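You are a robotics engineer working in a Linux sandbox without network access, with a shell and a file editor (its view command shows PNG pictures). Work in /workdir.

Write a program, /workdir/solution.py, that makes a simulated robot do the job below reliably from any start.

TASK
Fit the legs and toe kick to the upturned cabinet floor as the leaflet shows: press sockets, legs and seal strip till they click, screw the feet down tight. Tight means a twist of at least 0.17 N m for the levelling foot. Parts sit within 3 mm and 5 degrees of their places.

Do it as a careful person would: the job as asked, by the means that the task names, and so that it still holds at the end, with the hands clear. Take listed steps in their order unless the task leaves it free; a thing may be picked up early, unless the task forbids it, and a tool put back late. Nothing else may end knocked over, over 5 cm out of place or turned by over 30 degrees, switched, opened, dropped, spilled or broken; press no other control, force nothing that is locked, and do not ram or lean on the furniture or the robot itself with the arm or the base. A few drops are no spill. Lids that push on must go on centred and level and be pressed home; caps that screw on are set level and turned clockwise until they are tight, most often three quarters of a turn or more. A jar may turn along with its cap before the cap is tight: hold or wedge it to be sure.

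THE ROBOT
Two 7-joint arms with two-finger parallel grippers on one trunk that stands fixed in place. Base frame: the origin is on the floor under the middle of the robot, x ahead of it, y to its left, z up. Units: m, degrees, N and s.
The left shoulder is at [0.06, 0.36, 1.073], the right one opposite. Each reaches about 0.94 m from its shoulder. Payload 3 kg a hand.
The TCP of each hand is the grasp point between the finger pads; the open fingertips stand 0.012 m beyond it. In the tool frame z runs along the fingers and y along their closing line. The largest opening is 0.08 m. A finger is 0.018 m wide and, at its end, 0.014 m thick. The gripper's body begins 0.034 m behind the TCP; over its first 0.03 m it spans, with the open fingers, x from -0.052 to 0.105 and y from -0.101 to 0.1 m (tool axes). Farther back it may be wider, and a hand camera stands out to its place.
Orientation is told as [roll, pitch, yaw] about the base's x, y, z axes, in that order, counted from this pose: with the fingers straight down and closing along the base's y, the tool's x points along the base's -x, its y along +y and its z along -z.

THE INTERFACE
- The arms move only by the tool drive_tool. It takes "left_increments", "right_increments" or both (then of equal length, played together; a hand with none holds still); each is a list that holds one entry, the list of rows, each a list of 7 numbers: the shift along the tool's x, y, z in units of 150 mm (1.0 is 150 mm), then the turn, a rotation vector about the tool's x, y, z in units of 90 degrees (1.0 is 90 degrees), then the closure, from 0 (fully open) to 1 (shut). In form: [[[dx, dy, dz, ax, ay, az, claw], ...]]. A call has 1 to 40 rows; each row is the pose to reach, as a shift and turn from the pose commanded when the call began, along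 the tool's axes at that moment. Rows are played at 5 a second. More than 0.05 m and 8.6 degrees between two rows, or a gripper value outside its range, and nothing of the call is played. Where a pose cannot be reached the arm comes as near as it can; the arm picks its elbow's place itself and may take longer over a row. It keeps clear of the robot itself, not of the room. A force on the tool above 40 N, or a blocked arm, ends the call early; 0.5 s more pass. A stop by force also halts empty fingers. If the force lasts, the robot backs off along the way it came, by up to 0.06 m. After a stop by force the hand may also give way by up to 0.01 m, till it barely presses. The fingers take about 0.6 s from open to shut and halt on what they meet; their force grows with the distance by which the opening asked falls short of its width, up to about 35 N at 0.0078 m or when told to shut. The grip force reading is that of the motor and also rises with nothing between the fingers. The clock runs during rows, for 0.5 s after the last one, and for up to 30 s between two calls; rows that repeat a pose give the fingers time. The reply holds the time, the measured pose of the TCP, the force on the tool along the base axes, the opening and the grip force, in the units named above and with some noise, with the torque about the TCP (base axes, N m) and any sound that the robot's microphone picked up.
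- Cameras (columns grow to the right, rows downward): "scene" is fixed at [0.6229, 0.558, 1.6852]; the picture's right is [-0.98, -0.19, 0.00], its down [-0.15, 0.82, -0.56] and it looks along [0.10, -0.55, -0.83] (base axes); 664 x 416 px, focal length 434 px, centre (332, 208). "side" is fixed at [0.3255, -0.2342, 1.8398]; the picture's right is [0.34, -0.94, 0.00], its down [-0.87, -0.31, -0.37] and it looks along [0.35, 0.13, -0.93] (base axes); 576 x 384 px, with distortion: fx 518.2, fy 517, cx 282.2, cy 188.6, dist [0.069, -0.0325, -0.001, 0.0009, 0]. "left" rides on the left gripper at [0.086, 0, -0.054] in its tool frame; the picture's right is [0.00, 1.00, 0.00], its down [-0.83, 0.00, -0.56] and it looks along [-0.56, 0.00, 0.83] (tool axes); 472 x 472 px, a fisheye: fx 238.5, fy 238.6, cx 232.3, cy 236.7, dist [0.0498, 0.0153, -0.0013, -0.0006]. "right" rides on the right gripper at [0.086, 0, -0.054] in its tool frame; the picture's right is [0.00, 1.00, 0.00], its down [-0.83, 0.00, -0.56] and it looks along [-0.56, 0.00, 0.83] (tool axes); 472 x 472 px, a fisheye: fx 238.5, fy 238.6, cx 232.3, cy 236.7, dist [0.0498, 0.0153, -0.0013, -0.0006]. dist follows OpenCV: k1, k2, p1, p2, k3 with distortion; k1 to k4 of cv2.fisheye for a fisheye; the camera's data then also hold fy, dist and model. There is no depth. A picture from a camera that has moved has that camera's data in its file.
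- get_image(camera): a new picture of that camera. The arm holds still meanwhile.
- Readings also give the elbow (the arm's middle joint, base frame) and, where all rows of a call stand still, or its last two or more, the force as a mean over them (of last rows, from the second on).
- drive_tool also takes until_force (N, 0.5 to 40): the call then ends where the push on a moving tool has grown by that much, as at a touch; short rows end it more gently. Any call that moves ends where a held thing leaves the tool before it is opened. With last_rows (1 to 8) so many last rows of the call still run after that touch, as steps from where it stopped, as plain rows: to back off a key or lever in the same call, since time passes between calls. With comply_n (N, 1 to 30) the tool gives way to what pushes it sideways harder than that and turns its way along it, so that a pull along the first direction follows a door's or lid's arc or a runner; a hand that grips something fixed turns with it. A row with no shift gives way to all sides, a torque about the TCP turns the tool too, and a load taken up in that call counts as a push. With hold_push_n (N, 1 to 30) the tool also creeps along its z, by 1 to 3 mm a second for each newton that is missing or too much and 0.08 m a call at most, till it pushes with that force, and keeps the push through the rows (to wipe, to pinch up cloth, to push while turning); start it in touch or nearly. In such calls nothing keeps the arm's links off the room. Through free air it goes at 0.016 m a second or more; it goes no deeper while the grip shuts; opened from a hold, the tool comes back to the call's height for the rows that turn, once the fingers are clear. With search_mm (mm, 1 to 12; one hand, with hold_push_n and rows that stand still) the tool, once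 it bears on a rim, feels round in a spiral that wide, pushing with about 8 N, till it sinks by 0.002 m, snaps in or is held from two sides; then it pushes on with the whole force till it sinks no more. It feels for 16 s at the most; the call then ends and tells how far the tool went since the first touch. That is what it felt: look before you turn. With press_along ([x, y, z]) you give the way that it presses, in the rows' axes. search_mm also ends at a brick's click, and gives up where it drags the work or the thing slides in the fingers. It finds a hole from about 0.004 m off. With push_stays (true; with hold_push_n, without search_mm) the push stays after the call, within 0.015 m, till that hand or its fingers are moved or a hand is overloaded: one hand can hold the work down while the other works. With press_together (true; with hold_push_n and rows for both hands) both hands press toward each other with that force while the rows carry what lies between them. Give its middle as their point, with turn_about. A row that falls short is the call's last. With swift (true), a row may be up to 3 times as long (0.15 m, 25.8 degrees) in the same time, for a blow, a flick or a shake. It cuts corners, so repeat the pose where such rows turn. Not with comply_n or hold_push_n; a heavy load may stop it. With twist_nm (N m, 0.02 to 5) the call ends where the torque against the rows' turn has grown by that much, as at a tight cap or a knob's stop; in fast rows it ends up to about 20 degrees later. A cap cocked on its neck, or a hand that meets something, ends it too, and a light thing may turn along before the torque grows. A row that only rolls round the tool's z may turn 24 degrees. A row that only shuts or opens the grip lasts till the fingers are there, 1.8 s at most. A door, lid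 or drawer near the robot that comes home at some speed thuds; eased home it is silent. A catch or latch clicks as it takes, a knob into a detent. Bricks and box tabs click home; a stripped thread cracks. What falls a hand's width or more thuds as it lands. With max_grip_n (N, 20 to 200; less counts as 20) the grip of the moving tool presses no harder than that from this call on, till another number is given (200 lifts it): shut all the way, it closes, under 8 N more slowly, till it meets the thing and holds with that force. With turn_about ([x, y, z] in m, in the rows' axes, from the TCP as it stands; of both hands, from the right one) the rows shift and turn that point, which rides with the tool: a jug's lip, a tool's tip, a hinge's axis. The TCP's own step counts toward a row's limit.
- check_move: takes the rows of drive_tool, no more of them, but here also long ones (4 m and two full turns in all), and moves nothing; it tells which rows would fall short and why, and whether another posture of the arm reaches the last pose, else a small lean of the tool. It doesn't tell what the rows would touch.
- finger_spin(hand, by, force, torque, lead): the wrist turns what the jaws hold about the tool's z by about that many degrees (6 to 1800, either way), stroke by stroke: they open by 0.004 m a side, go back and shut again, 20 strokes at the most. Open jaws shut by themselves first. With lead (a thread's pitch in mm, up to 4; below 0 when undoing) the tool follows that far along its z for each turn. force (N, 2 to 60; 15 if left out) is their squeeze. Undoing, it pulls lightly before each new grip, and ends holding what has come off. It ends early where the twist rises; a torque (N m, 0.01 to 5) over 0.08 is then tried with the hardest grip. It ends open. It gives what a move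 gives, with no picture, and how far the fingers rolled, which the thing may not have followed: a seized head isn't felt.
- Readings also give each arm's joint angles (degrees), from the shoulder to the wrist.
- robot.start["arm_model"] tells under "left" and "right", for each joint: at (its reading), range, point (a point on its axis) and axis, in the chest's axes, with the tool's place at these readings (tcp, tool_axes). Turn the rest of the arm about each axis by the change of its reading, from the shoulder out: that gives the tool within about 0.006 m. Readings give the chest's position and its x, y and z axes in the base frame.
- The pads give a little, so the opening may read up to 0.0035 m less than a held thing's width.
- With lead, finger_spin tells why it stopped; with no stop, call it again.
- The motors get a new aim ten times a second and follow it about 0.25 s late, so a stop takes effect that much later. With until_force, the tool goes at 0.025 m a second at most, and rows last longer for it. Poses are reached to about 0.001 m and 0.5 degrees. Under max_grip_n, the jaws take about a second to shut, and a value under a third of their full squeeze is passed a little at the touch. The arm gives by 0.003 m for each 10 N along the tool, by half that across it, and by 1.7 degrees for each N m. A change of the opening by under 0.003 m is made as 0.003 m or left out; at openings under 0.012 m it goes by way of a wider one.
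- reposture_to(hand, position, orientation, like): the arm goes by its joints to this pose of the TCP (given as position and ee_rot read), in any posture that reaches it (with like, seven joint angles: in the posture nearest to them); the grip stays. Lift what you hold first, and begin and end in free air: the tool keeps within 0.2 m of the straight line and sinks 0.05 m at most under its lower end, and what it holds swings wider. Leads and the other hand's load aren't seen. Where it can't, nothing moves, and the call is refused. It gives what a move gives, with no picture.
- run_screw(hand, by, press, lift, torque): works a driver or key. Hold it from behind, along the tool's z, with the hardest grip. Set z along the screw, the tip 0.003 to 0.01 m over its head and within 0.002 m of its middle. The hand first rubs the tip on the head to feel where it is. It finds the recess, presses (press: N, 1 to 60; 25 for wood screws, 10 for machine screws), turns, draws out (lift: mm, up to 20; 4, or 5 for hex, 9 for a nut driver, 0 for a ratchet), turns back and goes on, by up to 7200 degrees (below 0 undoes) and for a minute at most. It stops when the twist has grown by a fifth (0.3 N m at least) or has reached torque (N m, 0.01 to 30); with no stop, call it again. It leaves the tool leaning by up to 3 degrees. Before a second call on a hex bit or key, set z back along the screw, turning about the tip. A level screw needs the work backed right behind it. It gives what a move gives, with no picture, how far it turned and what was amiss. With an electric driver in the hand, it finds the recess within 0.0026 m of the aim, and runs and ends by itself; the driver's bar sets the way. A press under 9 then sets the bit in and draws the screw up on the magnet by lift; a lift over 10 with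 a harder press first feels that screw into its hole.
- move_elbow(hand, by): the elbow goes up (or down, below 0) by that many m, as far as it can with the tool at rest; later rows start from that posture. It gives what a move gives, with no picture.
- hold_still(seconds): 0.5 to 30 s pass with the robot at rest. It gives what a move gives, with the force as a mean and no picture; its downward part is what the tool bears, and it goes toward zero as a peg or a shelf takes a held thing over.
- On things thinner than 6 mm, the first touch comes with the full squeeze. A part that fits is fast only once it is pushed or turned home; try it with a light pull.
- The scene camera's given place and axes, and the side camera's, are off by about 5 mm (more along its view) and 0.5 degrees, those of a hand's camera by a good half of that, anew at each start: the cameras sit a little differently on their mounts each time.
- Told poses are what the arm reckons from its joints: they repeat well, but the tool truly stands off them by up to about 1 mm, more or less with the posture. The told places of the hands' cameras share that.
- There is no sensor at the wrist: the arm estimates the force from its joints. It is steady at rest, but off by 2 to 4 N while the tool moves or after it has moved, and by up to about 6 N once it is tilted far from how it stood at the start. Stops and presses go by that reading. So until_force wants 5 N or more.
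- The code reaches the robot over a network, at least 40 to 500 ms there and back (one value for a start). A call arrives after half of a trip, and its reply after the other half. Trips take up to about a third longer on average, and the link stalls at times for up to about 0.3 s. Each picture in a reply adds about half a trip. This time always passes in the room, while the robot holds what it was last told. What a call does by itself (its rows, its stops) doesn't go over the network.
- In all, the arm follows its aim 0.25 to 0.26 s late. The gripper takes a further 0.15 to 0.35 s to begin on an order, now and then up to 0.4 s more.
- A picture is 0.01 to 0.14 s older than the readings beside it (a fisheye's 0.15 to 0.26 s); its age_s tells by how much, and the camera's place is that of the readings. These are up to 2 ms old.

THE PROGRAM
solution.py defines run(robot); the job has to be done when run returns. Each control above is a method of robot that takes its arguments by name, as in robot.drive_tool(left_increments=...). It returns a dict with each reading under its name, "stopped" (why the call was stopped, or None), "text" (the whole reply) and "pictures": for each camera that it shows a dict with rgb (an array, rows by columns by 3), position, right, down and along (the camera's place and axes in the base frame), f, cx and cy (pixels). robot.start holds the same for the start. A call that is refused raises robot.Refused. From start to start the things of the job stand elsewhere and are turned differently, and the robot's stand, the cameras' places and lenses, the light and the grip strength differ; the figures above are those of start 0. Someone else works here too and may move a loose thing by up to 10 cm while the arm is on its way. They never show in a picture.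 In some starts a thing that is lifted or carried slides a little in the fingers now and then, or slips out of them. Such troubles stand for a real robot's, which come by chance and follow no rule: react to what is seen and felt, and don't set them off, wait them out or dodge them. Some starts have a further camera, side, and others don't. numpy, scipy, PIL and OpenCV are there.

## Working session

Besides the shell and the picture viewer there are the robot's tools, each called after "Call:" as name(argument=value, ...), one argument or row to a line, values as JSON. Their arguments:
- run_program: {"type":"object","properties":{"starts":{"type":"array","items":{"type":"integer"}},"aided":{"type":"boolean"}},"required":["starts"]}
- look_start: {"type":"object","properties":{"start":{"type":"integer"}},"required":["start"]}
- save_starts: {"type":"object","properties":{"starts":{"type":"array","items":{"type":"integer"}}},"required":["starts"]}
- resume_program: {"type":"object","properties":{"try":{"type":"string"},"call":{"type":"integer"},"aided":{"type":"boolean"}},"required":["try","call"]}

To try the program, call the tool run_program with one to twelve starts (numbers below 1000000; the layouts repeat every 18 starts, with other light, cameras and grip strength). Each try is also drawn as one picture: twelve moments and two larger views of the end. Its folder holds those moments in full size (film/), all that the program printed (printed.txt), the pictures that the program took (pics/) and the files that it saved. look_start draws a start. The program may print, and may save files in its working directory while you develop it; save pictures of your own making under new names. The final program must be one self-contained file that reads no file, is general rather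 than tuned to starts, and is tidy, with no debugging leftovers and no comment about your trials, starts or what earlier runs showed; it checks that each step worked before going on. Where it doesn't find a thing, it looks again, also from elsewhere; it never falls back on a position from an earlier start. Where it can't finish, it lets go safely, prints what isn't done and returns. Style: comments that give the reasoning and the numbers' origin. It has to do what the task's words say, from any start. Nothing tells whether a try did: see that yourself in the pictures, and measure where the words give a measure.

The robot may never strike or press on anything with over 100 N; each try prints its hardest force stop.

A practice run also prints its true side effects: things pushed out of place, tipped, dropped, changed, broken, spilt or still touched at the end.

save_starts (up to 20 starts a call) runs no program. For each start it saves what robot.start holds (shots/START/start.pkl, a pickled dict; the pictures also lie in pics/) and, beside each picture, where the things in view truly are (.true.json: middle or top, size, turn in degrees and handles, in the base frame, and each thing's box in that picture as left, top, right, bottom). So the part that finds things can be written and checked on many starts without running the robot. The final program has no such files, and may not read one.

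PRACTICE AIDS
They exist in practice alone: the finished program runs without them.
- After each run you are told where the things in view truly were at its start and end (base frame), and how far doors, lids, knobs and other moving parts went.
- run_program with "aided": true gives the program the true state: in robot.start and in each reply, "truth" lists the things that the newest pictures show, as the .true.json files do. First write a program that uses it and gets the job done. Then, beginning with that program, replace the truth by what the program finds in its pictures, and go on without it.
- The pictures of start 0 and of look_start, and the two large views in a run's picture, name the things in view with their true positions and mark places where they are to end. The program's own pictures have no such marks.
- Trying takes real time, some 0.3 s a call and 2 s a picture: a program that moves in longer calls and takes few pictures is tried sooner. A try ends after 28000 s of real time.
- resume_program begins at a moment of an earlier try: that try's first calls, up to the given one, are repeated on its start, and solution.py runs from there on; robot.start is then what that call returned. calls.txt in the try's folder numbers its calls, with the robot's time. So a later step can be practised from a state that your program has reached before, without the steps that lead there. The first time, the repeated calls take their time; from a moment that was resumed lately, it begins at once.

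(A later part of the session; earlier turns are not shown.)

```bash
cd /workdir/dev; sed -n 1,300p src/60_job* 
```

```text
# ---------------------------------------------------------------------------------------------
# The job.
# ---------------------------------------------------------------------------------------------
# Where a hand stands to look the bench over, three views at a time: how far ahead of the panel's
# middle and aside of it, and the hand's yaw and pitch. The last round is for the panel itself.
ROUNDS = [((-0.03, 0.31, 0, 10), (0.13, 0.31, 0, 0), (0.07, 0.36, -75, 10)),
          ((-0.10, 0.22, 20, 15), (0.12, 0.37, -30, 5), (-0.02, 0.37, -110, 10)),
          ((-0.05, 0.07, 0, 10), (0.02, 0.10, -80, 10), (-0.10, 0.0, 25, 20))]


def aligned(thing, seat):
    """The least motion that takes the part to the seat, given its symmetry."""
    motion = shift(place(seat) - place(thing.pose)) @ swing(thing.pose[:3, 2], seat[:3, 2], place(thing.pose))
    if thing.kind.period:
        off = bearing((inverse(seat) @ motion @ thing.pose)[:, 0])
        motion = spin(seat[:3, 2], -wrap(off, thing.kind.period), place(seat)) @ motion
    return motion


class Job:
    """One arm works at a time, while the other waits at its side of the bench."""

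    def __init__(self, robot):
        readings = dict(robot.start)
        self.arms = self.left, self.right = [Arm(robot, readings, name) for name in ('left', 'right')]
        self.active = self.right    # the arm that last set out
        self.world = None
        self.first_views = []       # of the bench as it was at first
        self.first_things = []      # and what they show that is no clutter
        self.unseen = 0             # how many parts the last search left unfound
        self.misses = 0             # failed attempts with the present hold on a part
        self.fruitless = 0          # searches in a row that gave nothing to take
        self.doubted = []           # places where a close look did not bear a find out

    def partner(self, arm):
        return self.right if arm is self.left else self.left

    # ----- Getting about

    def route(self, arm, goal):
        """Over whatever is in the way, with 20 mm of room or else with less; if need be, bowed toward
        the robot to get round the leaflet, or to the left to turn the hand clear of the wall."""
        if self.world is None:
            return arm.move(goal)
        cloud, straight = self.world.cloud(), arm.path([goal])
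        detours = [[shift(-inward * X) @ straight[(len(straight) - 1) // 2]] for inward in (0, 0.06, 0.12)]
        detours += [[shift(aside) @ arm.aim, shift(aside) @ goal] for aside in (0.1 * Y, 0.1 * (Y - X))]
        with arm.heading_for(goal):
            for room, detour in itertools.product((0.02, 0.008, LEAST_ROOM), detours):
                way = self.world.overpass(arm, [arm.aim] + arm.path([*detour, goal], pace=0.019), cloud, room)
                if way:
                    return arm.move(*way, goal)
            raise Trouble(f'no free way for the {arm.name} arm')

    def park(self, arm):
        """High at its own side; the right arm has less room there, for the wall."""
        home = shift([0.60, 0.56, 1.02] if arm is self.left else [0.64, -0.43, 1.03]) @ tool(0)
        if apart(arm.pose, home)[0] > 0.01:
            self.route(arm, home)

    def travel(self, arm, goal):
        self.park(self.partner(arm))
        self.active = arm
        self.route(arm, goal)

    def look_from(self, arm, pose):
        self.travel(arm, arm.within_reach(pose, 0.69))
        return arm.look()

    # ----- Finding things

    def find_panel(self):
        """The panel's rough pose from its 16 peg holes, whose spacing also tells its height. The four
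        views cover what both arms can reach."""
        for x, y in ((0.51, -0.15), (0.58, 0.0), (0.58, -0.3), (0.45, -0.05)):
            view = self.look_from(self.right, shift([x, y, 1.08]) @ tool(0))
            for below in (0.34, 0.36, 0.32, 0.38, 0.30, 0.40, 0.28):
                middle = np.array([x + 0.17, y, 1.08 - below])
                panel, count = match_panel(find_holes(view, middle, 0.3))
                if count >= 13:
                    return panel
        raise Trouble('the cabinet floor was not found')

    def calibrate_hand(self, arm, rough):
        """Finds how the camera sits on this hand, and returns the panel's pose as it sees it. The views
        are turned against each other, which tells the camera's offset from the panel's."""
        views = []
        for ahead, aside, yaw, pitch, distance in (
                (-0.01, -0.07, 0, 10, 0.26), (-0.01, 0.07, 0, 10, 0.26), (-0.01, 0.03, 50, 10, 0.22),
                (0.04, 0.03, -10, 0, 0.20), (-0.03, 0.02, -70, 10, 0.22), (-0.01, 0.03, -150, 15, 0.24)):
            point = apply(rough, [ahead, aside * arm.side, 0])
            views.append(self.look_from(arm, aimed(point, yaw * arm.side, pitch, distance)))
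        found = calibrate(views, rough)
        if found:
            # Pictures leave 2 mm of doubt between the camera's height and the panel's: feel it.
            touch = shift(apply(found[1], [-0.08, 0.02 * arm.side, FINGERTIP])) @ tool(-45 * arm.side)
            arm.closure = 1
            arm.move(raised(touch, 0.05), raised(touch, 0.012))
            touched = arm.feel(raised(touch, -0.012), force=5) > 3 * MM
            found = touched and calibrate(views, found[1], arm.pose[2, 3] - FINGERTIP)
            arm.move(raised(touch, 0.02))
            arm.closure = 0
            arm.move(raised(touch, 0.2))
        if not found:
            raise Trouble(f'the {arm.name} camera could not be set up on the peg holes')
        arm.mount, panel = found
        return panel

    def survey(self, arm, panel, stands):
        return [self.look_from(arm, shift(place(panel) + [ahead, aside * arm.side, 0.25])
                               @ tool(yaw * arm.side, pitch))
                for ahead, aside, yaw, pitch in stands]

    def collect(self, views, side, on_panel=False, as_delivered=False):
        """The lacking parts that the views show on that side of the bench, with their support."""
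        world, bench = self.world, self.world.bench
        span = sorted(world.panel[1, 3] + side * np.array((-0.15, 0.2) if on_panel else (0.1, 0.6)))
        area = np.array([[bench.low[0], max(span[0], bench.low[1] - 0.02)], [bench.high[0], span[1]]])
        grounds = [bench.height, world.panel[2, 3]] if on_panel else [bench.height]
        kinds = [kind for kind in KINDS if world.lacking(kind)]
        models = [kind.resting(rest, ground * Z) for kind in kinds for ground in grounds
                  for rest in ([kind.rests[kind.delivered]] if as_delivered else kind.rests)]
        return find_parts(views, models, world.guesses() if on_panel else [], area, bench,
                          world.loose + world.fixtures(), [] if as_delivered else kinds)

    def adopt(self, found):
        """Takes the best finds for the lacking parts. One that lies in what was taken for clutter
        has to be a sure find, and the clutter is then mapped anew."""
        world = self.world
        for thing in sorted(found, key=found.get, reverse=True):
            cluttered = thing.gap(world.clutter, 1) <= 0
            on_leg = [station for station in range(4) if thing.kind is FOOT
                      and apart(thing.pose, world.seat(FOOT, station))[0] < 0.015]
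            if on_leg:      # it may have caught the thread, and must not be lifted then
                world.note_fitted(FOOT, on_leg[0], FOOT.bears * MM)
            elif world.lacking(thing.kind) and (found[thing] > 0.75 or not cluttered):
                world.loose = [other for other in world.loose if not overlap(thing, other)] + [thing]
                if cluttered:
                    self.first_things.append(copy.copy(thing))
                    world.clutter = find_clutter(self.first_views, world.bench, self.first_things)

    def set_up(self):
        """Calibrates both hands and maps the bench, the parts and whatever else stands there."""
        self.left.drift = np.zeros(3)
        panel = self.calibrate_hand(self.right, self.find_panel())
        views = {self.right: self.survey(self.right, panel, ROUNDS[0])}
        self.left.drift = place(self.calibrate_hand(self.left, panel)) - place(panel)
        views[self.left] = self.survey(self.left, panel, ROUNDS[0])
        self.first_views = views[self.left] + views[self.right]
        bench = Bench(panel, self.first_views)
        self.world = world = World(bench, find_leaflet(self.first_views, bench))
        self.adopt({thing: support for arm in self.arms
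                    for thing, support in self.collect(views[arm], arm.side, as_delivered=True).items()})
        self.first_things = [copy.copy(thing) for thing in world.loose + world.fixtures()]
        world.clutter = find_clutter(self.first_views, bench, self.first_things)

    def search(self, kind, station):
        """Looks over the bench again, nearest places first, while a part that has gone astray is
        not found or none of the kind is known."""
        world = self.world
        here = (place(self.active.pose) - place(world.panel))[1]
        rounds = sorted(itertools.product(self.arms, ROUNDS),
                        key=lambda entry: abs(entry[0].side * entry[1][0][1] - here)
                        + 0.2 * (entry[1] is ROUNDS[1]))
        for arm, stands in rounds:
            if sum(map(world.lacking, KINDS)) <= self.unseen and (
                    (kind, station) in world.fitted or any(thing.kind is kind for thing in world.loose)):
                break
            views = self.survey(arm, world.panel, stands)
            world.review(views)
            self.adopt(self.collect(views, arm.side, stands is ROUNDS[2]))
        self.unseen = sum(map(world.lacking, KINDS))

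    # ----- Choosing how

    def onward(self, arm, held, station, cloud):
        """The cost of getting a held part to its seat without laying it down."""
        if angle(held.pose[:3, 2], -Z) < 40 and held.grip is held.kind.grips[0]:
            return self.world.seating(arm, held, station, cloud)[0]
        return 10 + self.world.passing(arm, self.partner(arm), held, station, cloud)[0]

    def choose_grasp(self, things, ways, station=..., limit=np.inf):
        """The cheapest of the ways to take one of the things. If a station is given, the part has
        to get there without being laid down, and that counts too."""
        world, options, known, best = self.world, [], {}, None
        for thing, arm in itertools.product(things, self.arms):
            cloud = world.cloud(without=thing)
            for grasp in itertools.chain(*(ways(arm, thing, grip) for grip in thing.kind.grips)):
                upright = station is not ... and is_upright(thing)
                options.append((grasp.cost + (world.seating(arm, grasp.held, station)[0] if upright else 0),
                                grasp, cloud))
        for least, grasp, cloud in sorted(options, key=lambda option: option[0]):
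            if least >= limit:
                break
            grasp.cost += world.hindrance(grasp, cloud)
            if grasp.cost < limit and station is not ...:
                # Grasps that hold the part alike, but for its symmetry, go on alike.
                pose, period = grasp.held.pose, grasp.thing.kind.period
                key = (grasp.arm, grasp.held.grip, *pose[:3, 2].round(2), *place(pose).round(3),
                       period and round(bearing(pose[1, :3])) % period)
                if key not in known:
                    known[key] = self.onward(grasp.arm, grasp.held, station, cloud)
                grasp.cost += known[key]
            if grasp.cost < limit:
                best, limit = grasp, grasp.cost
        return best

    def choose_laying(self, arm, station, ways):
        """The way to set the held part down from which it can be taken on best. Long parts find
        room on the left, whose parts are fitted first."""
        world, kind = self.world, arm.held.kind
        aside = 0.25 if arm.held.radius > 0.1 else 0.25 * arm.side
        near = place(world.panel) + ([0, 0, 0] if kind is SOCKET else [-0.03, aside, 0])
        best, limit = None, 100
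        for count, way in enumerate(itertools.islice(world.layings(arm, arm.held, near), 0, 72, 3)):
            grasp = self.choose_grasp([way[1]], ways, station, limit)
            if grasp:
                best, limit = way, grasp.cost
            elif best is None:
                best = way
            if limit < 25 + 5 * count:
                break
        best = best or next(world.layings(arm, arm.held, near, tipping=True), None)
        if best is None:
            raise Trouble(f'no place to lay the {kind.name} down')
        return best

    # ----- Handling

    def check_hold(self, arm, view=None):
        """Measures how the part sits in the fingers. A leg held across shows this hand's camera
        little but its end, so that is left to the other hand's."""
        if view or arm.held.kind is not LEG or abs(arm.held.pose[2, 2]) > 0.7:
            view = view or arm.look()
            others = [] if apart(view.hand.pose, arm.pose)[0] < MM else [hand(arm.pose, arm.opening)]
            load, support = fit_held(view, arm.load, arm.pose, others)
            if support > 0.5:
                arm.held = load.at(inverse(arm.pose) @ load.pose)

    def close_in(self, grasp):
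        """From the hover pose to the part, and grips it."""
        arm = grasp.arm
        with arm.heading_for(grasp.pose):
            if arm.feel(grasp.pose, pace=0.005, force=7) > 2 * MM:
                raise Trouble(f'the {arm.name} hand met something on its way to the {grasp.thing.kind.name}')
            arm.grip(grasp.held, square=grasp.square)
        self.misses = 0 if grasp.square else 2
        if not grasp.square:
            arm.held = squared_up(arm.held, arm.opening)

    def confirm(self, grasp):
        """Checks from close by that the part is still there, and measures it anew."""
        thing, world, view = grasp.thing, self.world, grasp.arm.look()
        others = [other for other in world.loose + world.fixtures() if other is not thing]
        measured, support = judge([view], thing, others)
        world.review([view])
        # Grey on white has faint edges. So what a new search has found again is believed on less.
        if support < (0.3 if any(norm(thing.centre - centre) < 0.01 for centre in self.doubted) else 0.55):
            self.doubted.append(thing.centre)
            world.loose = [other for other in world.loose if other is not thing]
            raise Trouble(f'the {thing.kind.name} is not where it was')
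        thing.pose = measured.pose
        if world.hindrance(grasp, world.cloud(without=thing)) == np.inf:
            raise Trouble(f'there is less room round the {thing.kind.name} than it seemed')

    def take(self, grasp):
        arm, world = grasp.arm, self.world
        arm.closure = 1 - grasp.opening / OPEN
        with arm.heading_for(grasp.pose):
            self.travel(arm, grasp.hover)
            self.confirm(grasp)
            arm.move(backed(grasp.pose, 0.045))
        world.loose = [other for other in world.loose if other is not grasp.thing]
        self.close_in(grasp)
        arm.move(*world.lifting(arm), pace=0.015)
        self.check_hold(arm)

    def let_go(self, arm):
        if arm.held:
            arm.open(min(arm.opening + PLAY, OPEN))
        arm.move(backed(arm.aim, HOVER), pace=0.02)

    def hand_over(self, giver, pose, grasp):
        """Passes the part to the other hand, which takes it by its top: so a lying leg is stood up."""
        taker = grasp.arm
        self.travel(giver, pose)
        taker.closure = 1 - grasp.opening / OPEN
        self.route(taker, backed(grasp.pose, 0.11))
        taker.move(backed(grasp.pose, 0.05))
        self.check_hold(giver, taker.look())
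        grasp.thing.pose = inverse(aligned(giver.load, grasp.thing.pose)) @ grasp.thing.pose
        givers = hand(giver.pose, giver.opening + PLAY).skin(6 * MM)
        if hand(grasp.pose, grasp.opening).gap(givers, 0.01) < 2 * MM:
            raise Trouble(f'the {grasp.thing.kind.name} has slid in the {giver.name} hand')
        taker.move(backed(grasp.pose, 0.04))
        self.close_in(grasp)
        self.let_go(giver)
        self.park(giver)
```

```bash
cd /workdir/dev; sed -n 301,600p src/60_job* 
```

```text
        self.active = taker
        self.check_hold(taker)

    def lay_down(self, arm, station=..., ways=square_grasps):
        """Lowers the held part till it touches, at a place from which it can be taken in those ways."""
        pose, laid = self.choose_laying(arm, station, ways)
        self.travel(arm, raised(pose, 0.03))
        arm.feel(raised(pose, -8 * MM), force=5)
        self.world.loose.append(laid)
        self.let_go(arm)

    def take_rake(self, arm):
        """Takes the seal strip as a rake. As a rule it first has to be laid where that can be done."""
        ways = functools.partial(rake_grasps, arm)
        for _ in range(4):
            strips = [thing for thing in self.world.loose if thing.kind is STRIP]
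            grasp = self.choose_grasp(strips, ways)
            if grasp:
                return self.take(grasp)
            grasp = (self.choose_grasp(strips, square_grasps)
                     or self.choose_grasp(strips, self.world.awkward_grasps))
            if grasp:
                self.take(grasp)
                self.lay_down(grasp.arm, ways=ways)
        raise Trouble('a part is out of reach, and there is nothing to draw it in with')

    def rake(self, things):
        """Draws in a part that lies beyond the fingers' reach."""
        world = self.world
        far = [thing for thing in things if thing.centre[0] > world.panel[0, 3] + 0.15 and thing.radius < 0.1]
        for thing, arm in itertools.product(far, self.arms):
            stroke = world.raking(arm, RAKE, thing)
            if stroke:
                break
        else:
            raise Trouble('no part of the next kind is in sight and in reach')
        self.take_rake(arm)
        self.travel(arm, raised(stroke[0], 0.06))
        self.check_hold(arm)
        stroke = world.raking(arm, arm.held, thing)
        if stroke is None:
            raise Trouble('the seal strip has slid in the fingers')
        arm.move(raised(stroke[0], 0.05))
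        arm.feel(stroke[0], pace=0.005, force=7)
        arm.feel(stroke[1], force=8)
        arm.move(raised(arm.aim, 0.06), pace=0.015)
        self.fruitless = 0

    # ----- Fitting

    def sight_seat(self, view, kind, station, hidden_by):
        """The part's seat as this picture shows it. The same picture shows the held part, so the
        errors of arm and camera drop out."""
        world = self.world
        holes = [Thing(HOLE, world.panel @ shift(hole)) for number, hole in enumerate(HOLES)
                 if (SOCKET, number // 4) not in world.fitted]
        seat = world.seat(kind, station)
        fit = Fit([view], holes + world.assembly(), [2 * MM, 2 * MM, 0.5 * MM, 0, 0, 0.5],
                  shift(place(seat)), hidden_by + world.loose, windows=(3, 2, 1.2, 0.8))
        if fit.support < 0.4:       # a poor picture: the panel's last measure has to do
            return seat
        # The panel has 2 mm of play between its corner blocks; the bench keeps its height.
        world.bench.panel = raised(fit.motion @ world.panel, -fit.step[2])
        return fit.motion @ seat

    def set_on(self, arm, station, pose):
        """Lines the part up over its seat and lowers it till it bears. Returns the seated pose."""
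        kind = arm.held.kind
        above = (kind.entry + 12) * MM
        self.travel(arm, raised(pose, above))
        for _ in range(3):
            view = arm.look()
            self.check_hold(arm, view)
            pose = aligned(arm.load, self.sight_seat(view, kind, station, [arm.load])) @ arm.pose
            distance, turn = apart(arm.pose, raised(pose, above))
            if distance < 2.5 * MM and turn < 1.5:
                break
            arm.move(raised(pose, above))
        arm.heard = ''
        arm.feel(raised(pose, above - 8 * MM), raised(pose, -MM))
        if arm.pose[2, 3] - pose[2, 3] > (kind.bears + 2.5) * MM:       # caught on a rim: feel round
            arm.press([arm.aim] * 10, 10, search_mm=4)
        return pose

    def press_home(self, arm, pose):
        """Presses the part till it clicks, first with the 30 N that the robot can hold. The strip clicks
        only within 2 mm of its place, and nothing guides it lengthwise, so it is also tried a little to
        either side."""
        kind, lengthwise = arm.held.kind, arm.load.pose[:3, 0]
        for offset in (0, 1.5, -1.5, 3, -3, 4.5, -4.5) if kind is STRIP else (0,):
            if kind is STRIP and 'snap' not in arm.heard:
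                slide = (place(pose) - place(arm.pose)) @ lengthwise + offset * MM
                arm.drive([shift(slide * lengthwise + MM * Z) @ arm.pose] * 3)
            if 'snap' not in arm.heard:
                arm.press([arm.aim] * 10, 30)
            for _ in range(5):      # beyond 30 N, in steps of about 4 N up to the robot's own stop
                if 'snap' in arm.heard or arm.drive([shift(2.2 * MM * arm.downward()) @ arm.aim] * 3):
                    break
            arm.press([arm.aim] * 5, 2)     # eases off before the jaws open
            if 'snap' in arm.heard:
                return
            if arm.pose[2, 3] - pose[2, 3] > (kind.bears + 3) * MM:     # it is not even in its seat
                break
        raise Trouble(f'the {kind.name} did not click')

    def stroke(self, arm, station, span):
        """Turns the gripped foot clockwise under a light push, as far as the hand has room, and
        lets go. Returns how high the foot then stands and the twist that it held against."""
        world, start, axis = self.world, arm.aim, place(arm.load.pose)
        foot, arm.held = arm.held, None     # once on its thread it is never lifted: the leg would come too
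        turned, stopped = 0, None
        while turned < span - 12 and not stopped:
            # 90 degrees a call, so that the push is taken up anew as the foot sinks.
            turns = np.linspace(turned, min(turned + 90, span - 12), 13)[1:]
            level = raised(start, arm.pose[2, 3] - start[2, 3])
            stopped = arm.press([spin(Z, -turn, axis) @ level for turn in turns], 5, twist_nm=0.5)
            turned = turns[-1]
        # The wrist's own friction blurs its torque by 0.2 N m. So the pads are wound on till they
        # slip on a tight foot, and the twist is what the reading drops by as they let go.
        arm.drive([spin(Z, -turn, axis) @ arm.aim for turn in (3, 6, 9, 12, 12, 12)])
        proud = (arm.pose @ foot.pose)[2, 3] - world.seat(FOOT, station)[2, 3]
        twist = arm.reading('wrist_torque')[2]
        arm.open(clearing(foot))
        world.note_fitted(FOOT, station, proud)
        return proud, twist - arm.reading('wrist_torque')[2]

    def sight_foot(self, view, station):
        """How far above its seat the picture shows a foot that stands on its leg."""
        world = self.world
        foot = FOOT.at(raised(world.seat(FOOT, station), 4 * MM))
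        others = world.assembly(set(world.fitted) - {(FOOT, station)})
        fit = Fit([view], [foot], [MM / 2, MM / 2, 5 * MM, 0, 0, 0], foot.pose, others)
        world.note_fitted(FOOT, station, 4 * MM + fit.step[2])
        return 4 * MM + fit.step[2]

    def screw_down(self, station):
        """Tightens a foot that stands on its leg, stroke by stroke, from the roomiest hold."""
        world = self.world
        foot = world.fitted.pop((FOOT, station))
        cloud = world.cloud()
        world.fitted[FOOT, station] = foot
        holds = [(arm, from_above(FOOT, 0, pitch)) for arm in self.arms for pitch in range(-30, 31, 5)]
        arm, held = min(holds, key=lambda hold: world.seating(*hold, station, cloud)[0]
                        + 10 * (hold[0] is not self.active))
        cost, start, span = world.seating(arm, held, station, cloud)
        if cost == np.inf:
            raise Trouble('there is no room to turn the foot')
        axis, proud = place(world.seat(FOOT, station)), foot.pose[2, 3] - FOOT.seat * MM
        arm.closure = 1 - clearing(held) / OPEN
        # The thread's pitch is 3 mm, so three turns take the foot home; six are allowed.
        for _ in range(6 * 360 // (span - 12) + 1):
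            lifted = raised(start, proud + 4 * MM)
            ways = [spin(Z, -turn, axis) @ lifted for turn in np.arange(0, span + 1, 6.5)]
            nearest = min(range(len(ways)), key=lambda i: apart(ways[i], arm.aim)[1])
            if np.less(apart(ways[nearest], arm.aim), (8 * MM, 8)).all():
                arm.move(*ways[nearest::-1], raised(start, proud))      # back round the foot
            else:
                self.travel(arm, backed(raised(start, proud), HOVER))
                arm.feel(raised(start, proud), pace=0.005, force=7)
            del world.fitted[FOOT, station]     # till the jaws have found it there
            # Under 25 N of grip the pads slip at about 0.5 N m, which spares the thread.
            arm.grip(FOOT.at(inverse(arm.pose) @ raised(start, proud) @ held.pose), force=25)
            proud, twist = self.stroke(arm, station, span)
            if twist > 0.26:        # the 0.17 N m asked for, and three times the reading's noise
                self.let_go(arm)
                proud = self.sight_foot(arm.look(), station)    # a jammed foot would feel tight too
                if proud < 3 * MM:
                    return
        raise Trouble('the foot does not get tight')

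    def install(self, arm, station, pose, span):
        """Puts the held part on its seat. A foot gets its first stroke, which makes the thread catch."""
        kind = arm.held.kind
        pose = self.set_on(arm, station, pose)
        proud = arm.pose[2, 3] - pose[2, 3]
        if kind is FOOT:
            self.stroke(arm, station, span)
            return
        if kind is not BOARD:
            self.press_home(arm, pose)
        elif proud > 5 * MM:        # its clips just slide down the legs
            raise Trouble('the toe kick does not go on')
        self.world.note_fitted(kind, station)
        self.world.done.add((kind, station))
        self.let_go(arm)

    def advance(self, kind, station):
        """Does the next step toward having a part of that kind home at the station."""
        world = self.world
        arm = next((arm for arm in self.arms if arm.held), None)
        if arm is None:
            self.search(kind, station)
            if (kind, station) in world.fitted:
                self.screw_down(station)
                return world.done.add((kind, station))
            # What has fallen on the panel comes first: it may be in the way there.
            things = [thing for thing in world.loose if thing.kind is kind]
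            things = [thing for thing in things if world.bench.on_panel(thing.centre)] or things
            grasp = (self.choose_grasp(things, square_grasps, station)
                     or self.choose_grasp(things, square_grasps)
                     or self.choose_grasp(things, world.awkward_grasps))
            self.fruitless = 0 if grasp else self.fruitless + 1
            if grasp:
                return self.take(grasp)
            try:
                return self.rake(things)
            finally:        # moved or not, they are looked for anew
                world.loose, self.unseen = [thing for thing in world.loose if thing not in things], 0
        if arm.held.kind is not kind:
            return self.lay_down(arm)
        cloud = world.cloud()
        if self.misses < 2:     # else a fresh hold is the likeliest cure
            cost, pose, span = world.seating(arm, arm.held, station, cloud)
            if cost < np.inf:
                return self.install(arm, station, pose, span)
            # Two hands fit on a part only if the first has it from the side or from below.
            if angle(arm.held.pose[:3, 2], -Z) > 40 or arm.held.grip is not kind.grips[0]:
                cost, pose, grasp = world.passing(arm, self.partner(arm), arm.held, station, cloud)
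                if cost < np.inf:
                    return self.hand_over(arm, pose, grasp)
        return self.lay_down(arm, station)

    def back_off(self):
        """Gets both hands clear of whatever they were at: the empty ones first."""
        self.misses += 1
        for arm in sorted(self.arms, key=lambda arm: arm.held is not None):
            with contextlib.suppress(Trouble):
                if arm.held:
                    arm.move(raised(arm.aim, 0.05))
                elif arm.pose[2, 3] < 1.0:
                    arm.open(min(max(arm.opening + 0.01, 0.035), OPEN))
                    arm.move(backed(arm.aim, 0.05))
            with contextlib.suppress(Trouble):
                arm.right_wrist()

    def persist(self, step, finished, attempts):
        """Repeats the step till the condition holds, backing off from whatever goes wrong. That
        includes a fit that breaks down on a picture with nothing usable in it."""
        for _ in range(attempts):
            try:
                step()
            except (Trouble, ValueError, ArithmeticError, IndexError) as trouble:
                print(f'Trouble: {trouble}.')
                self.back_off()
            if finished():
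                return True
        return False

    def work(self):
        """The leaflet's steps in their order. A part takes three steps or so if all goes well; it is
        given up after twenty, or after three searches in vain, and then nothing is fitted over the gap."""
        if self.persist(self.set_up, lambda: self.world, 3):
            for step in STEPS:
                self.persist(lambda: self.advance(*step),
                             lambda: step in self.world.done or self.fruitless > 2, 20)
                if step not in self.world.done:
                    break

    def leave(self):
        """Puts down what is still held, takes the hands clear, and tells what is not done."""
        for arm in self.arms:
            if arm.held:
                self.persist(lambda: self.lay_down(arm), lambda: not arm.held, 3)
            self.persist(lambda: self.park(arm), lambda: arm.pose[2, 3] > 1.0, 3)
        undone = [kind.name for kind, station in STEPS
                  if not self.world or (kind, station) not in self.world.done]
        print('Not done: ' + ', '.join(undone) + '.' if undone else 'All parts are fitted.')


def run(robot):
    job = Job(robot)
    try:
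        job.work()
    finally:
        job.leave()
```

```bash
cd /workdir/dev; cat debug.py | cut -c1-200; echo ------; cat drop.py | cut -c1-200; echo ------; cat B; echo -----; cat t63.py; echo ----; cat tw.py st.py; echo ----; cat sub.py
```

```text
# ======================= development only =======================
import pickle, time, traceback, sys, os
np.set_printoptions(precision=2, suppress=True, linewidth=200)
_LOG = open('log.txt', 'w', buffering=1); _S = {'call': 0, 'pic': 0, 'job': None, 'truth': None, 't': 0, 'depth': 0}
def log(*a): print(f"[{_S['call']:4d} {_S['t']:6.1f}]", *a, file=_LOG)
_print = print
def print(*a, **k):
    _print(*a, **k)
    if 'file' not in k: log('PRINT', *a)
def _pp(T):
    l, y = lean_and_yaw(T); return f"{place(T)*1000} lean {l[:2]} yaw {y:.1f}"
class _Robot:
    def __init__(s, r): s.r = r; s.start = r.start; s.Refused = r.Refused
    def __getattr__(s, name):
        def f(**k):
            r = getattr(s.r, name)(**k); _S['call'] += 1; _S['t'] = r.get('time_s', _S['t'])
            if r.get('truth'): _S['truth'] = r['truth']
            h = 'left' if 'left_increments' in k or k.get('hand') == 'left' else 'right'
            if name != 'get_image' and h + '_position' in r:
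                n = len(k[h + '_increments'][0]) if h + '_increments' in k else 0
                o = {a: b for a, b in k.items() if 'increments' not in a and a != 'press_along'}
                extra = {a: b for a, b in r.items() if not a.startswith(('left', 'right', 'chest', 'time', 'text', 'stopped', 'pictures', 'truth'))}
                log('    .', h[0], name if name != 'drive_tool' else n, o or '', np.array(r[h + '_position']) * 1000, r[h + '_ee_rot'], 'F', r[h + '_force'], 'T', r[h + '_wrist_torque'], 'o', r[h + '_
            return r
        return f
_K = {k.name: k for k in KINDS}
_th = lambda t: t and (t.kind.name, t.pose, t.kind.grips.index(t.grip))
_unth = lambda t: t and _K[t[0]].at(t[1], _K[t[0]].grips[t[2]])
_look = Arm.look
def _newlook(self):
    v = _look(self); picture = self.readings['pictures'][self.name]; v.n = _S['pic']; _S['pic'] += 1
    w = _S['job'].world
    th = _th
    pickle.dump(dict(pic={k: x for k, x in picture.items()}, mount=self.mount, pose=self.pose, opening=self.opening, drift=self.drift, truth=_S['truth'], held=self.held and th(self.held), name=self.na
                     loose=w and [th(t) for t in w.loose], fitted=w and [th(t) for t in w.assembly()], panel=w and w.panel), open(f'v{v.n:03d}.pkl', 'wb'))
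    note = ''
    for a in _S['job'].arms:
        if a.held and _S['truth']:
            L = a.load; c = [t for t in _S['truth'] if t['name'].split()[-1] in L.kind.name + ' board' and norm(np.array(t['centre']) - L.centre) < 0.04 and ('board' not in t['name'] or L.kind is BOAR
            if c:
                t = min(c, key=lambda t: norm(np.array(t['centre']) - L.centre)); e = (np.array(t['centre']) - L.centre) @ a.pose[:3, :3] * 1000
                note += f" HELD {a.name[0]} {L.kind.name} err(tool) {e.round(1)} tilt {t['tilt']} vs {angle(L.pose[:3,2], Z):.0f} yaw {wrap(t['yaw'] - bearing(L.pose[:,0]), 90):.0f}"
    log('  look', v.n, self.name, note); return v
Arm.look = _newlook
_fit = Fit.__init__
def _newfit(self, views, things, doubt, axes, *a, **k):
    _fit(self, views, things, doubt, axes, *a, **k)
    who = sys._getframe(1).f_code.co_name
    if who not in ("fit_resting", "find_leaflet", "fitted", "<genexpr>", "tumbled"):
        log('  fit', who, [v.n for v in views], len(things), 'step', self.step * [1e3, 1e3, 1e3, 1, 1, 1], 'spread', self.spread * [1e3, 1e3, 1e3, 1, 1, 1], f'seen {self.seen:.2f} sup {self.support:.2
Fit.__init__ = _newfit
def _short(x):
    if isinstance(x, Arm): return x.name
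    if isinstance(x, Kind): return x.name
    if isinstance(x, Grasp): return f'Grasp({x.arm.name} {_short(x.thing)} g{x.held.kind.grips.index(x.held.grip)} {"" if x.square else "AWKWARD "}{_pp(x.pose)} cost {x.cost:.0f})'
    if isinstance(x, np.ndarray) and x.shape == (4, 4): return _pp(x)
    if isinstance(x, (int, float, str, type(None))): return str(x)
    if isinstance(x, Thing): return f'{x.kind and x.kind.name}{"" if x.pose[2,2] > 0.999 else round(angle(x.pose[:3,2], Z))}@{(x.centre*1000).round(1)}'
    return type(x).__name__
def _trace(cls, name, after=None):
    f = getattr(cls, name)
    def g(self, *a, **k):
        t = time.process_time(); log('>', name, *map(_short, a))
        r = f(self, *a, **k); dt = time.process_time() - t
        if r is not None or after or dt > 3: log('<', name, _short(r), f'{dt:.1f}s', after(self, *a) if after else '')
        return r
    setattr(cls, name, g)
def _dump(job, *a):
    w = job.world
    pickle.dump(dict(low=w.bench.low, high=w.bench.high, panel=w.panel, leaflet=w.leaflet.pose, clutter=w.clutter, loose=[_th(t) for t in w.loose], mounts=[a.mount for a in job.arms], drift=job.left.d
    return f'panel {place(w.panel)*1000} {bearing(w.panel[:,0]):.2f} drift {job.left.drift*1000} bench {w.bench.low} {w.bench.high} clutter {len(w.clutter)} ' + ' | '.join(_short(t) for t in w.loose)
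for _n in TRACE: 
    if hasattr(Job, _n): _trace(Job, _n, {'set_up': _dump, 'set_on': lambda j, arm, *a: f'z {arm.pose[2,3]*1000:.1f}'}.get(_n))
_fh = fit_held
def fit_held(view, load, tool, others=()):
    r, s = _fh(view, load, tool, others)
    log('  hold', view.n, load.kind.name, 'moved', ((r.centre - load.centre) @ tool[:3, :3] * 1000).round(1), f'{angle(r.pose[:3,2], load.pose[:3,2]):.1f} sup {s:.2f}'); return r, s
_adopt = Job.adopt
def _newadopt(self, found):
    log('  found', ' | '.join(f'{_short(t)} {s:.2f}' for t, s in found.items())); _adopt(self, found)
Job.adopt = _newadopt
_stroke = Job.stroke
def _newstroke(self, arm, station, span):
    p, t = _stroke(self, arm, station, span); log(f'  stroke {span} proud {p*1000:.1f} twist {t:.2f}'); return p, t
Job.stroke = _newstroke
_K = {k.name: k for k in KINDS}
def _state(job):
    w = job.world; th = _th
    return dict(bench=dict(vars(w.bench)), leaflet=w.leaflet.pose, clutter=w.clutter, loose=[th(t) for t in w.loose], fitted={(k.name, st): t.pose for (k, st), t in w.fitted.items()},
                arms=[dict(mount=a.mount, drift=a.drift, held=th(a.held), pinch=a.pinch, aim=a.aim, closure=a.closure) for a in job.arms], done=[(k.name, st) for k, st in w.done], active=job.active.na
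def _restore(job, d):
    th = _unth
    b = Bench.__new__(Bench); vars(b).update(d['bench']); w = job.world = World(b, Thing(LEAFLET, d['leaflet']))
    w.clutter = d['clutter']; w.loose = [th(t) for t in d['loose']]; w.fitted = {(_K[k], st): _K[k].at(p) for (k, st), p in d['fitted'].items()}
    for a, e in zip(job.arms, d['arms']): vars(a).update(e); a.held = th(e['held'])
    w.done = {(_K[k], st) for k, st in d['done']}; job.active = getattr(job, d['active']); job.unseen = d['unseen']; _S['pic'] = d['pic']; _S['call'] = d['call']
_advance = Job.advance
def _newadvance(self, kind, station):
    if (kind, station) in self.world.done: return
    pickle.dump(_state(self), open(f"s{_S['call']}.pkl", 'wb')); log('ADVANCE', kind.name, station); return _advance(self, kind, station)
Job.advance = _newadvance
_init = Job.__init__
def _newinit(self, robot): _S['job'] = self; _init(self, robot)
Job.__init__ = _newinit
_run = run
def run(robot):
    t = time.process_time()
    try: _run(_Robot(robot))
    except Exception:
        log(traceback.format_exc()); _print(traceback.format_exc()[-600:])
    log('END cpu', time.process_time() - t)
_back = Job.back_off
def _newback(self):
    if not isinstance(sys.exc_info()[1], Trouble): log('BUG', traceback.format_exc()); _print('BUG', traceback.format_exc()[-400:])
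    _back(self)
Job.back_off = _newback
------


# development only: lets parts fall in mid carry, to exercise the recovery
_D = {'rng': None, 'n': {}}
_RATE = {'socket': 0.02, 'leg': 0.011, 'toe kick': 0.04, 'foot': 0.03, 'seal strip': 0.05}
_drive = Arm.drive
def _newdrive(self, poses, **options):
    if _D['rng'] is None:
        _D['rng'] = np.random.default_rng([SALT, int(abs(self.robot.start['right_position'][0] * 1e4 + self.robot.start['left_position'][1] * 3e4))])
    both = all(a.held for a in _S['job'].arms)
    if self.held and not options and sys._getframe(1).f_code.co_name == 'move' and not both:
        name = self.held.kind.name
        hits = np.flatnonzero(_D['rng'].random(len(poses)) < _RATE[name])
        if len(hits) and _D['n'].get(name, 0) < 2:
            _D['n'][name] = _D['n'].get(name, 0) + 1
            held, self.held = self.held, None
            _drive(self, poses[:hits[0] + 1])
            log('DROP', name, (held.at(self.pose @ held.pose).centre * 1000).round(), f'tilt {angle((self.pose @ held.pose)[:3,2], Z):.0f}')
            self.closure = 1 - min(self.pinch + 0.012, OPEN) / OPEN; _drive(self, [self.aim] * 3)
            self.closure = 1; _drive(self, [self.aim] * 2)
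            self.held = held
            return _drive(self, [self.aim])
    return _drive(self, poses, **options)
Arm.drive = _newdrive
------
#!/bin/bash
# brief log
./L "$@" | grep -v "ADVANCE\|> choose\|> take\|> install\|> set_on\|sight_seat\|press_home\|back_off\|set_up" | sed 's/  */ /g' | cut -c1-${W:-170}
-----
from st import *
import time
for a in sys.argv[1:]:
    r,ns=a.split(':'); d=glob.glob('../runs/'+r+'*')[0]; W=load_world(d); n=int(ns)
    vs=[vload(d,n+i) for i in range(3)]; v=vs[0]; W.bench.panel=v.r['panel']; known=[t for t in v.loose if t.kind is not STRIP]+v.fitted+[W.leaflet,Thing(PANEL,W.panel)]
    tr=[(t['centre'],t['yaw'],t['tilt']) for u in vs for t in u.r['truth'] if 'strip' in t['name']][-1:]
    side=1 if v.r['name']=='left' else -1
    onp=abs(v.r['pose'][1,3]-W.panel[1,3])<0.15
    span = sorted(W.panel[1, 3] + side * np.array((-0.15, 0.2) if onp else (0.1,0.6)))
    area = np.array([[W.bench.low[0], max(span[0],W.bench.low[1]-0.02)], [W.bench.high[0], span[1]]])
    t=time.time(); out=[(judge(vs,th,known)[1],th) for th in tumbled(vs,STRIP,area,W.bench,known)]
    print(a,tr,f'{time.time()-t:.1f}s', ' | '.join(f'{s:.2f} {(th.centre*1000).round()} {bearing(th.pose[:,0]):.0f} tilt {angle(th.pose[:3,2],Z):.0f}' for s,th in sorted(out,key=lambda e:-e[0])[:3]))
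----
from lib import *
KN={k.name:k for k in KINDS}
def unth(t,held=False):
    if not t: return None
    k=KN[t[0]]
    return k.at(t[1],k.grips[min(t[2],len(k.grips)-1)] if len(t)>2 else None)
def load_world(d):
    w=pickle.load(open(d+'/world.pkl','rb'))
    b=Bench.__new__(Bench); b.panel=w['panel']; b.height=b.panel[2,3]-0.018; b.low,b.high=w['low'],w['high']
    W=World(b,Thing(LEAFLET,w['leaflet'])); W.clutter=w['clutter']; W.loose=[unth(t) for t in w['loose']]
    return W
def vload(d,n):
    r=pickle.load(open(f'{d}/v{n:03d}.pkl','rb')); v=View(r['pic'],r['mount'],r['pose'],r['opening']); v.r=r
    mk=lambda L:[unth(t) for t in L or []]
    v.loose,v.fitted=mk(r['loose']),mk(r['fitted']); v.held=r['held'] and unth(r['held'],True).at(r['pose']@r['held'][1])
    return v
def plot_world(W,out='/workdir/v/a.png'):
    im=np.full((620,1250,3),255,np.uint8)
    f=lambda p:(int((0.65-p[1])*1000),int((1.08-p[0])*1000))
    c=W.cloud(); c=c[np.argsort(c[:,2])]
    for p in c: cv2.circle(im,f(p),2,tuple(int(x) for x in cv2.applyColorMap(np.uint8([[min(255,max(0,(p[2]-0.72)*2500))]]),cv2.COLORMAP_JET)[0,0]),-1)
    for p in W.clutter: cv2.circle(im,f(p),1,(0,0,0),-1)
    cv2.rectangle(im,f(W.bench.low),f(W.bench.high),(0,0,0)); cv2.imwrite(out,im)
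from tw import *
class FakeRobot:
    Refused=RuntimeError
    def __init__(s):
        s.start={'chest position':[0,0,1.0731]}
        for n in ('left','right'): s.start.update({n+'_position':np.array([0.6,0.56 if n=='left' else -0.43,1.02]),n+'_ee_rot':[0,0,0],n+'_opening':0.08})
def load_job(run,call):
    d=pickle.load(open(glob.glob(f'../runs/{run}*/s{call}.pkl')[0],'rb')); job=Job(FakeRobot())
    th=unth
    b=Bench.__new__(Bench); vars(b).update(d['bench']); w=job.world=World(b,Thing(LEAFLET,d['leaflet']))
    w.clutter=d['clutter']; w.loose=[th(t) for t in d['loose']]; w.fitted={(KN[k],st):KN[k].at(p) for (k,st),p in d['fitted'].items()}
    w.done={(KN[k],st) for k,st in d['done']}
    for a,e in zip(job.arms,d['arms']):
        vars(a).update(e); a.held=th(e['held'],True)
        a.readings[a.name+'_position']=place(a.aim)+a.drift; a.readings[a.name+'_ee_rot']=Rotation.from_matrix(a.aim[:3,:3]@DOWN[:3,:3]).as_euler('xyz',degrees=True); a.readings[a.name+'_opening']=a.pinch if a.held else (1-a.closure)*OPEN
    job.active=getattr(job,d['active']); return job
def pp(T):
    l,y=lean_and_yaw(T); return f"{place(T)*1000} lean {l[:2]} yaw {y:.1f}"
----
def sub(p,*pairs):
    p='/workdir/dev/'+p; s=open(p).read()
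    for a,b in pairs:
        assert s.count(a)==1,(p,a,s.count(a))
        s=s.replace(a,b)
    open(p,'w').write(s)
def between(p,start,end,new):
    p='/workdir/dev/'+p; s=open(p).read(); assert s.count(start)==1,(start,s.count(start))
    a=s.index(start); b=s.index(end,a) if end else len(s)
    open(p,'w').write(s[:a]+new+s[b:])
```

```bash
cd /workdir/dev; ./B 050_start76 | tail -60 | cut -c1-190; cat t60.py
```

```text
[ 494 1165.4] hold 75 toe kick moved [-0. -0. 1.6] 0.2 sup 0.79
[ 494 1165.4] < hand_over None 5.4s 
[ 500 1177.9] look 76 left HELD l toe kick err(tool) [ 0.3 0.9 -0.7] tilt 1 vs 0 yaw 0
[ 500 1177.9] hold 76 toe kick moved [-0. 0.3 1.8] 0.6 sup 0.77
[ 501 1187.1] < set_on [603.39 -84.82 807.01] lean [-0.39 -0.68] yaw -90.3 2.7s z 805.8
[ 503 1190.5] < choose_grasp Grasp(right foot62@[ 801.6 -160.1 758.3] g0 [ 810.71 -160.14 766.69] lean [0.01 5. ] yaw -0.1 cost 50) 0.3s 
[ 511 1207.0] PRINT Trouble: the foot is not where it was.
[ 524 1230.2] found foot62@[ 802.5 -165.7 758.3] 0.73
[ 524 1230.2] < choose_grasp Grasp(right foot62@[ 802.5 -165.7 758.3] g0 [ 811.61 -165.87 766.69] lean [0.1 5. ] yaw -1.2 cost 65) 0.3s 
[ 527 1259.5] PRINT Trouble: the foot is not where it was.
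[ 540 1281.7] found foot62@[ 802.8 -163.6 758.3] 0.73
[ 540 1281.7] < choose_grasp Grasp(right foot62@[ 802.8 -163.6 758.3] g0 [ 811.91 -163.74 766.69] lean [0.09 5. ] yaw -1.0 cost 85) 0.4s 
[ 543 1317.2] PRINT Trouble: there is less room round the foot than it seemed.
[ 556 1338.9] found foot62@[ 802.7 -163.8 758.3] 0.75
[ 556 1338.9] < choose_grasp Grasp(right foot62@[ 802.7 -163.8 758.3] g0 [ 811.81 -164.01 766.69] lean [0.14 5. ] yaw -1.6 cost 105) 0.4s 
[ 559 1375.0] PRINT Trouble: there is less room round the foot than it seemed.
[ 572 1396.9] found foot62@[ 802.8 -166.2 758.3] 0.68
[ 572 1396.9] < choose_grasp Grasp(right foot62@[ 802.8 -166.2 758.3] g0 [ 811.91 -166.38 766.69] lean [0.08 5. ] yaw -0.9 cost 121) 0.4s 
[ 575 1428.8] PRINT Trouble: the foot is not where it was.
[ 588 1451.2] found foot62@[ 803. -169.8 758.3] 0.72
[ 588 1451.2] < choose_grasp Grasp(right foot62@[ 803. -169.8 758.3] g0 [ 812.2 -169.95 766.69] lean [0.06 5. ] yaw -0.7 cost 132) 0.4s 
[ 591 1479.1] PRINT Trouble: there is less room round the foot than it seemed.
[ 593 1482.8] < choose_grasp Grasp(right foot62@[ 797.5 -171. 758.3] g0 AWKWARD [ 811.38 -169.98 768.63] lean [11.8 7.58] yaw 26.1 cost 34) 97.9s 
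[ 595 1515.7] PRINT Trouble: the foot is not where it was.
[ 608 1538.9] found foot62@[ 802.5 -165.4 758.3] 0.68
[ 608 1538.9] < choose_grasp Grasp(right foot62@[ 802.5 -165.4 758.3] g0 [ 811.68 -165.64 766.69] lean [0.11 5. ] yaw -1.3 cost 161) 0.5s 
[ 611 1566.7] PRINT Trouble: there is less room round the foot than it seemed.
[ 613 1570.6] < choose_grasp Grasp(right foot62@[ 797.7 -166.4 758.3] g0 AWKWARD [ 806.95 -165.17 765.85] lean [-7.82 3.18] yaw 28.1 cost 33) 88.0s 
[ 616 1604.5] PRINT Trouble: the foot is not where it was.
[ 629 1627.4] found foot62@[ 802.7 -169.9 758.3] 0.72
[ 629 1627.4] < choose_grasp Grasp(right foot62@[ 802.7 -169.9 758.3] g0 [ 811.84 -170.05 766.69] lean [0.07 5. ] yaw -0.8 cost 171) 0.4s 
[ 632 1660.5] PRINT Trouble: there is less room round the foot than it seemed.
[ 634 1664.4] < choose_grasp Grasp(right foot62@[ 797.6 -171. 758.3] g0 AWKWARD [ 807.25 -169.41 765.06] lean [-16.65 1.91] yaw 22.2 cost 42) 87.5s 
[ 638 1699.7] PRINT Trouble: there is less room round the foot than it seemed.
[ 641 1705.1] < choose_grasp Grasp(right foot62@[ 795.8 -171. 758.3] g0 AWKWARD [ 808.87 -171.37 770.58] lean [12.06 9.25] yaw 25.1 cost 44) 102.9s 
[ 645 1740.1] PRINT Trouble: the foot is not where it was.
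[ 658 1762.2] found foot62@[ 802.6 -168.1 758.3] 0.70
[ 658 1762.2] < choose_grasp Grasp(right foot62@[ 802.6 -168.1 758.3] g0 [ 811.76 -168.29 766.69] lean [0.1 5. ] yaw -1.1 cost 196) 0.5s 
[ 662 1795.1] PRINT Trouble: there is less room round the foot than it seemed.
[ 664 1798.9] < choose_grasp Grasp(right foot62@[ 799. -169.9 758.3] g0 AWKWARD [ 808.15 -167.88 766.48] lean [-16.08 -0.61] yaw 24.5 cost 40) 71.8s 
[ 668 1834.4] PRINT Trouble: the foot is not where it was.
[ 683 1858.2] found foot62@[ 802.7 -161.1 758.3] 0.73
[ 683 1858.2] < choose_grasp Grasp(right foot62@[ 802.7 -161.1 758.3] g0 [ 811.85 -161.32 766.69] lean [0.12 5. ] yaw -1.4 cost 211) 0.4s 
[ 686 1882.4] PRINT Trouble: there is less room round the foot than it seemed.
[ 699 1904.3] found foot62@[ 802.8 -166.9 758.3] 0.73
[ 699 1904.3] < choose_grasp Grasp(right foot62@[ 802.8 -166.9 758.3] g0 [ 811.97 -167.12 766.69] lean [0.1 5. ] yaw -1.1 cost 235) 0.3s 
[ 702 1930.2] PRINT Trouble: there is less room round the foot than it seemed.
[ 704 1934.1] < choose_grasp Grasp(right foot62@[ 798.1 -170.5 758.3] g0 AWKWARD [ 810.82 -171.02 771.8 ] lean [13.63 6.07] yaw 24.7 cost 48) 76.6s 
[ 706 1967.1] PRINT Trouble: the foot is not where it was.
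[ 719 1988.8] found foot62@[ 802.8 -161.2 758.3] 0.76
[ 719 1988.8] < choose_grasp Grasp(right foot62@[ 802.8 -161.2 758.3] g0 [ 811.92 -161.43 766.69] lean [0.13 5. ] yaw -1.5 cost 248) 0.5s 
[ 722 2014.7] PRINT Trouble: there is less room round the foot than it seemed.
[ 735 2036.4] found foot62@[ 803.1 -160.9 758.3] 0.72
[ 735 2036.4] < choose_grasp Grasp(right foot62@[ 803.1 -160.9 758.3] g0 [ 812.23 -161.13 766.69] lean [0.13 5. ] yaw -1.5 cost 267) 0.4s 
[ 741 2069.3] PRINT Trouble: the right hand did not get hold of the foot.
[ 754 2090.6] found foot62@[ 803. -165.7 758.3] 0.76
[ 754 2090.6] < choose_grasp Grasp(right foot62@[ 803. -165.7 758.3] g0 [ 812.13 -165.85 766.69] lean [0.1 5. ] yaw -1.2 cost 288) 0.5s 
[ 760 2124.1] PRINT Trouble: the right hand did not get hold of the foot.
[ 764 2131.9] PRINT Not done: foot, foot, foot, foot, seal strip.
[ 764 2131.9] END cpu 1203.489952058
from tw import *
ims=[]
for a in sys.argv[2:]:
    r,ns=a.split(':'); d=glob.glob('../runs/'+r+'*')[0]
    for n in map(int,ns.split(',')):
        v=vload(d,n); ims.append(label(draw(v,(v.loose+v.fitted+([v.held] if v.held else [])) if os.environ.get('ALL') else [],float(os.environ.get('SC',1)),gamma=float(os.environ.get('G',0.8))),r[-2:]+':'+str(n)))
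montage(ims,int(sys.argv[1]))
```

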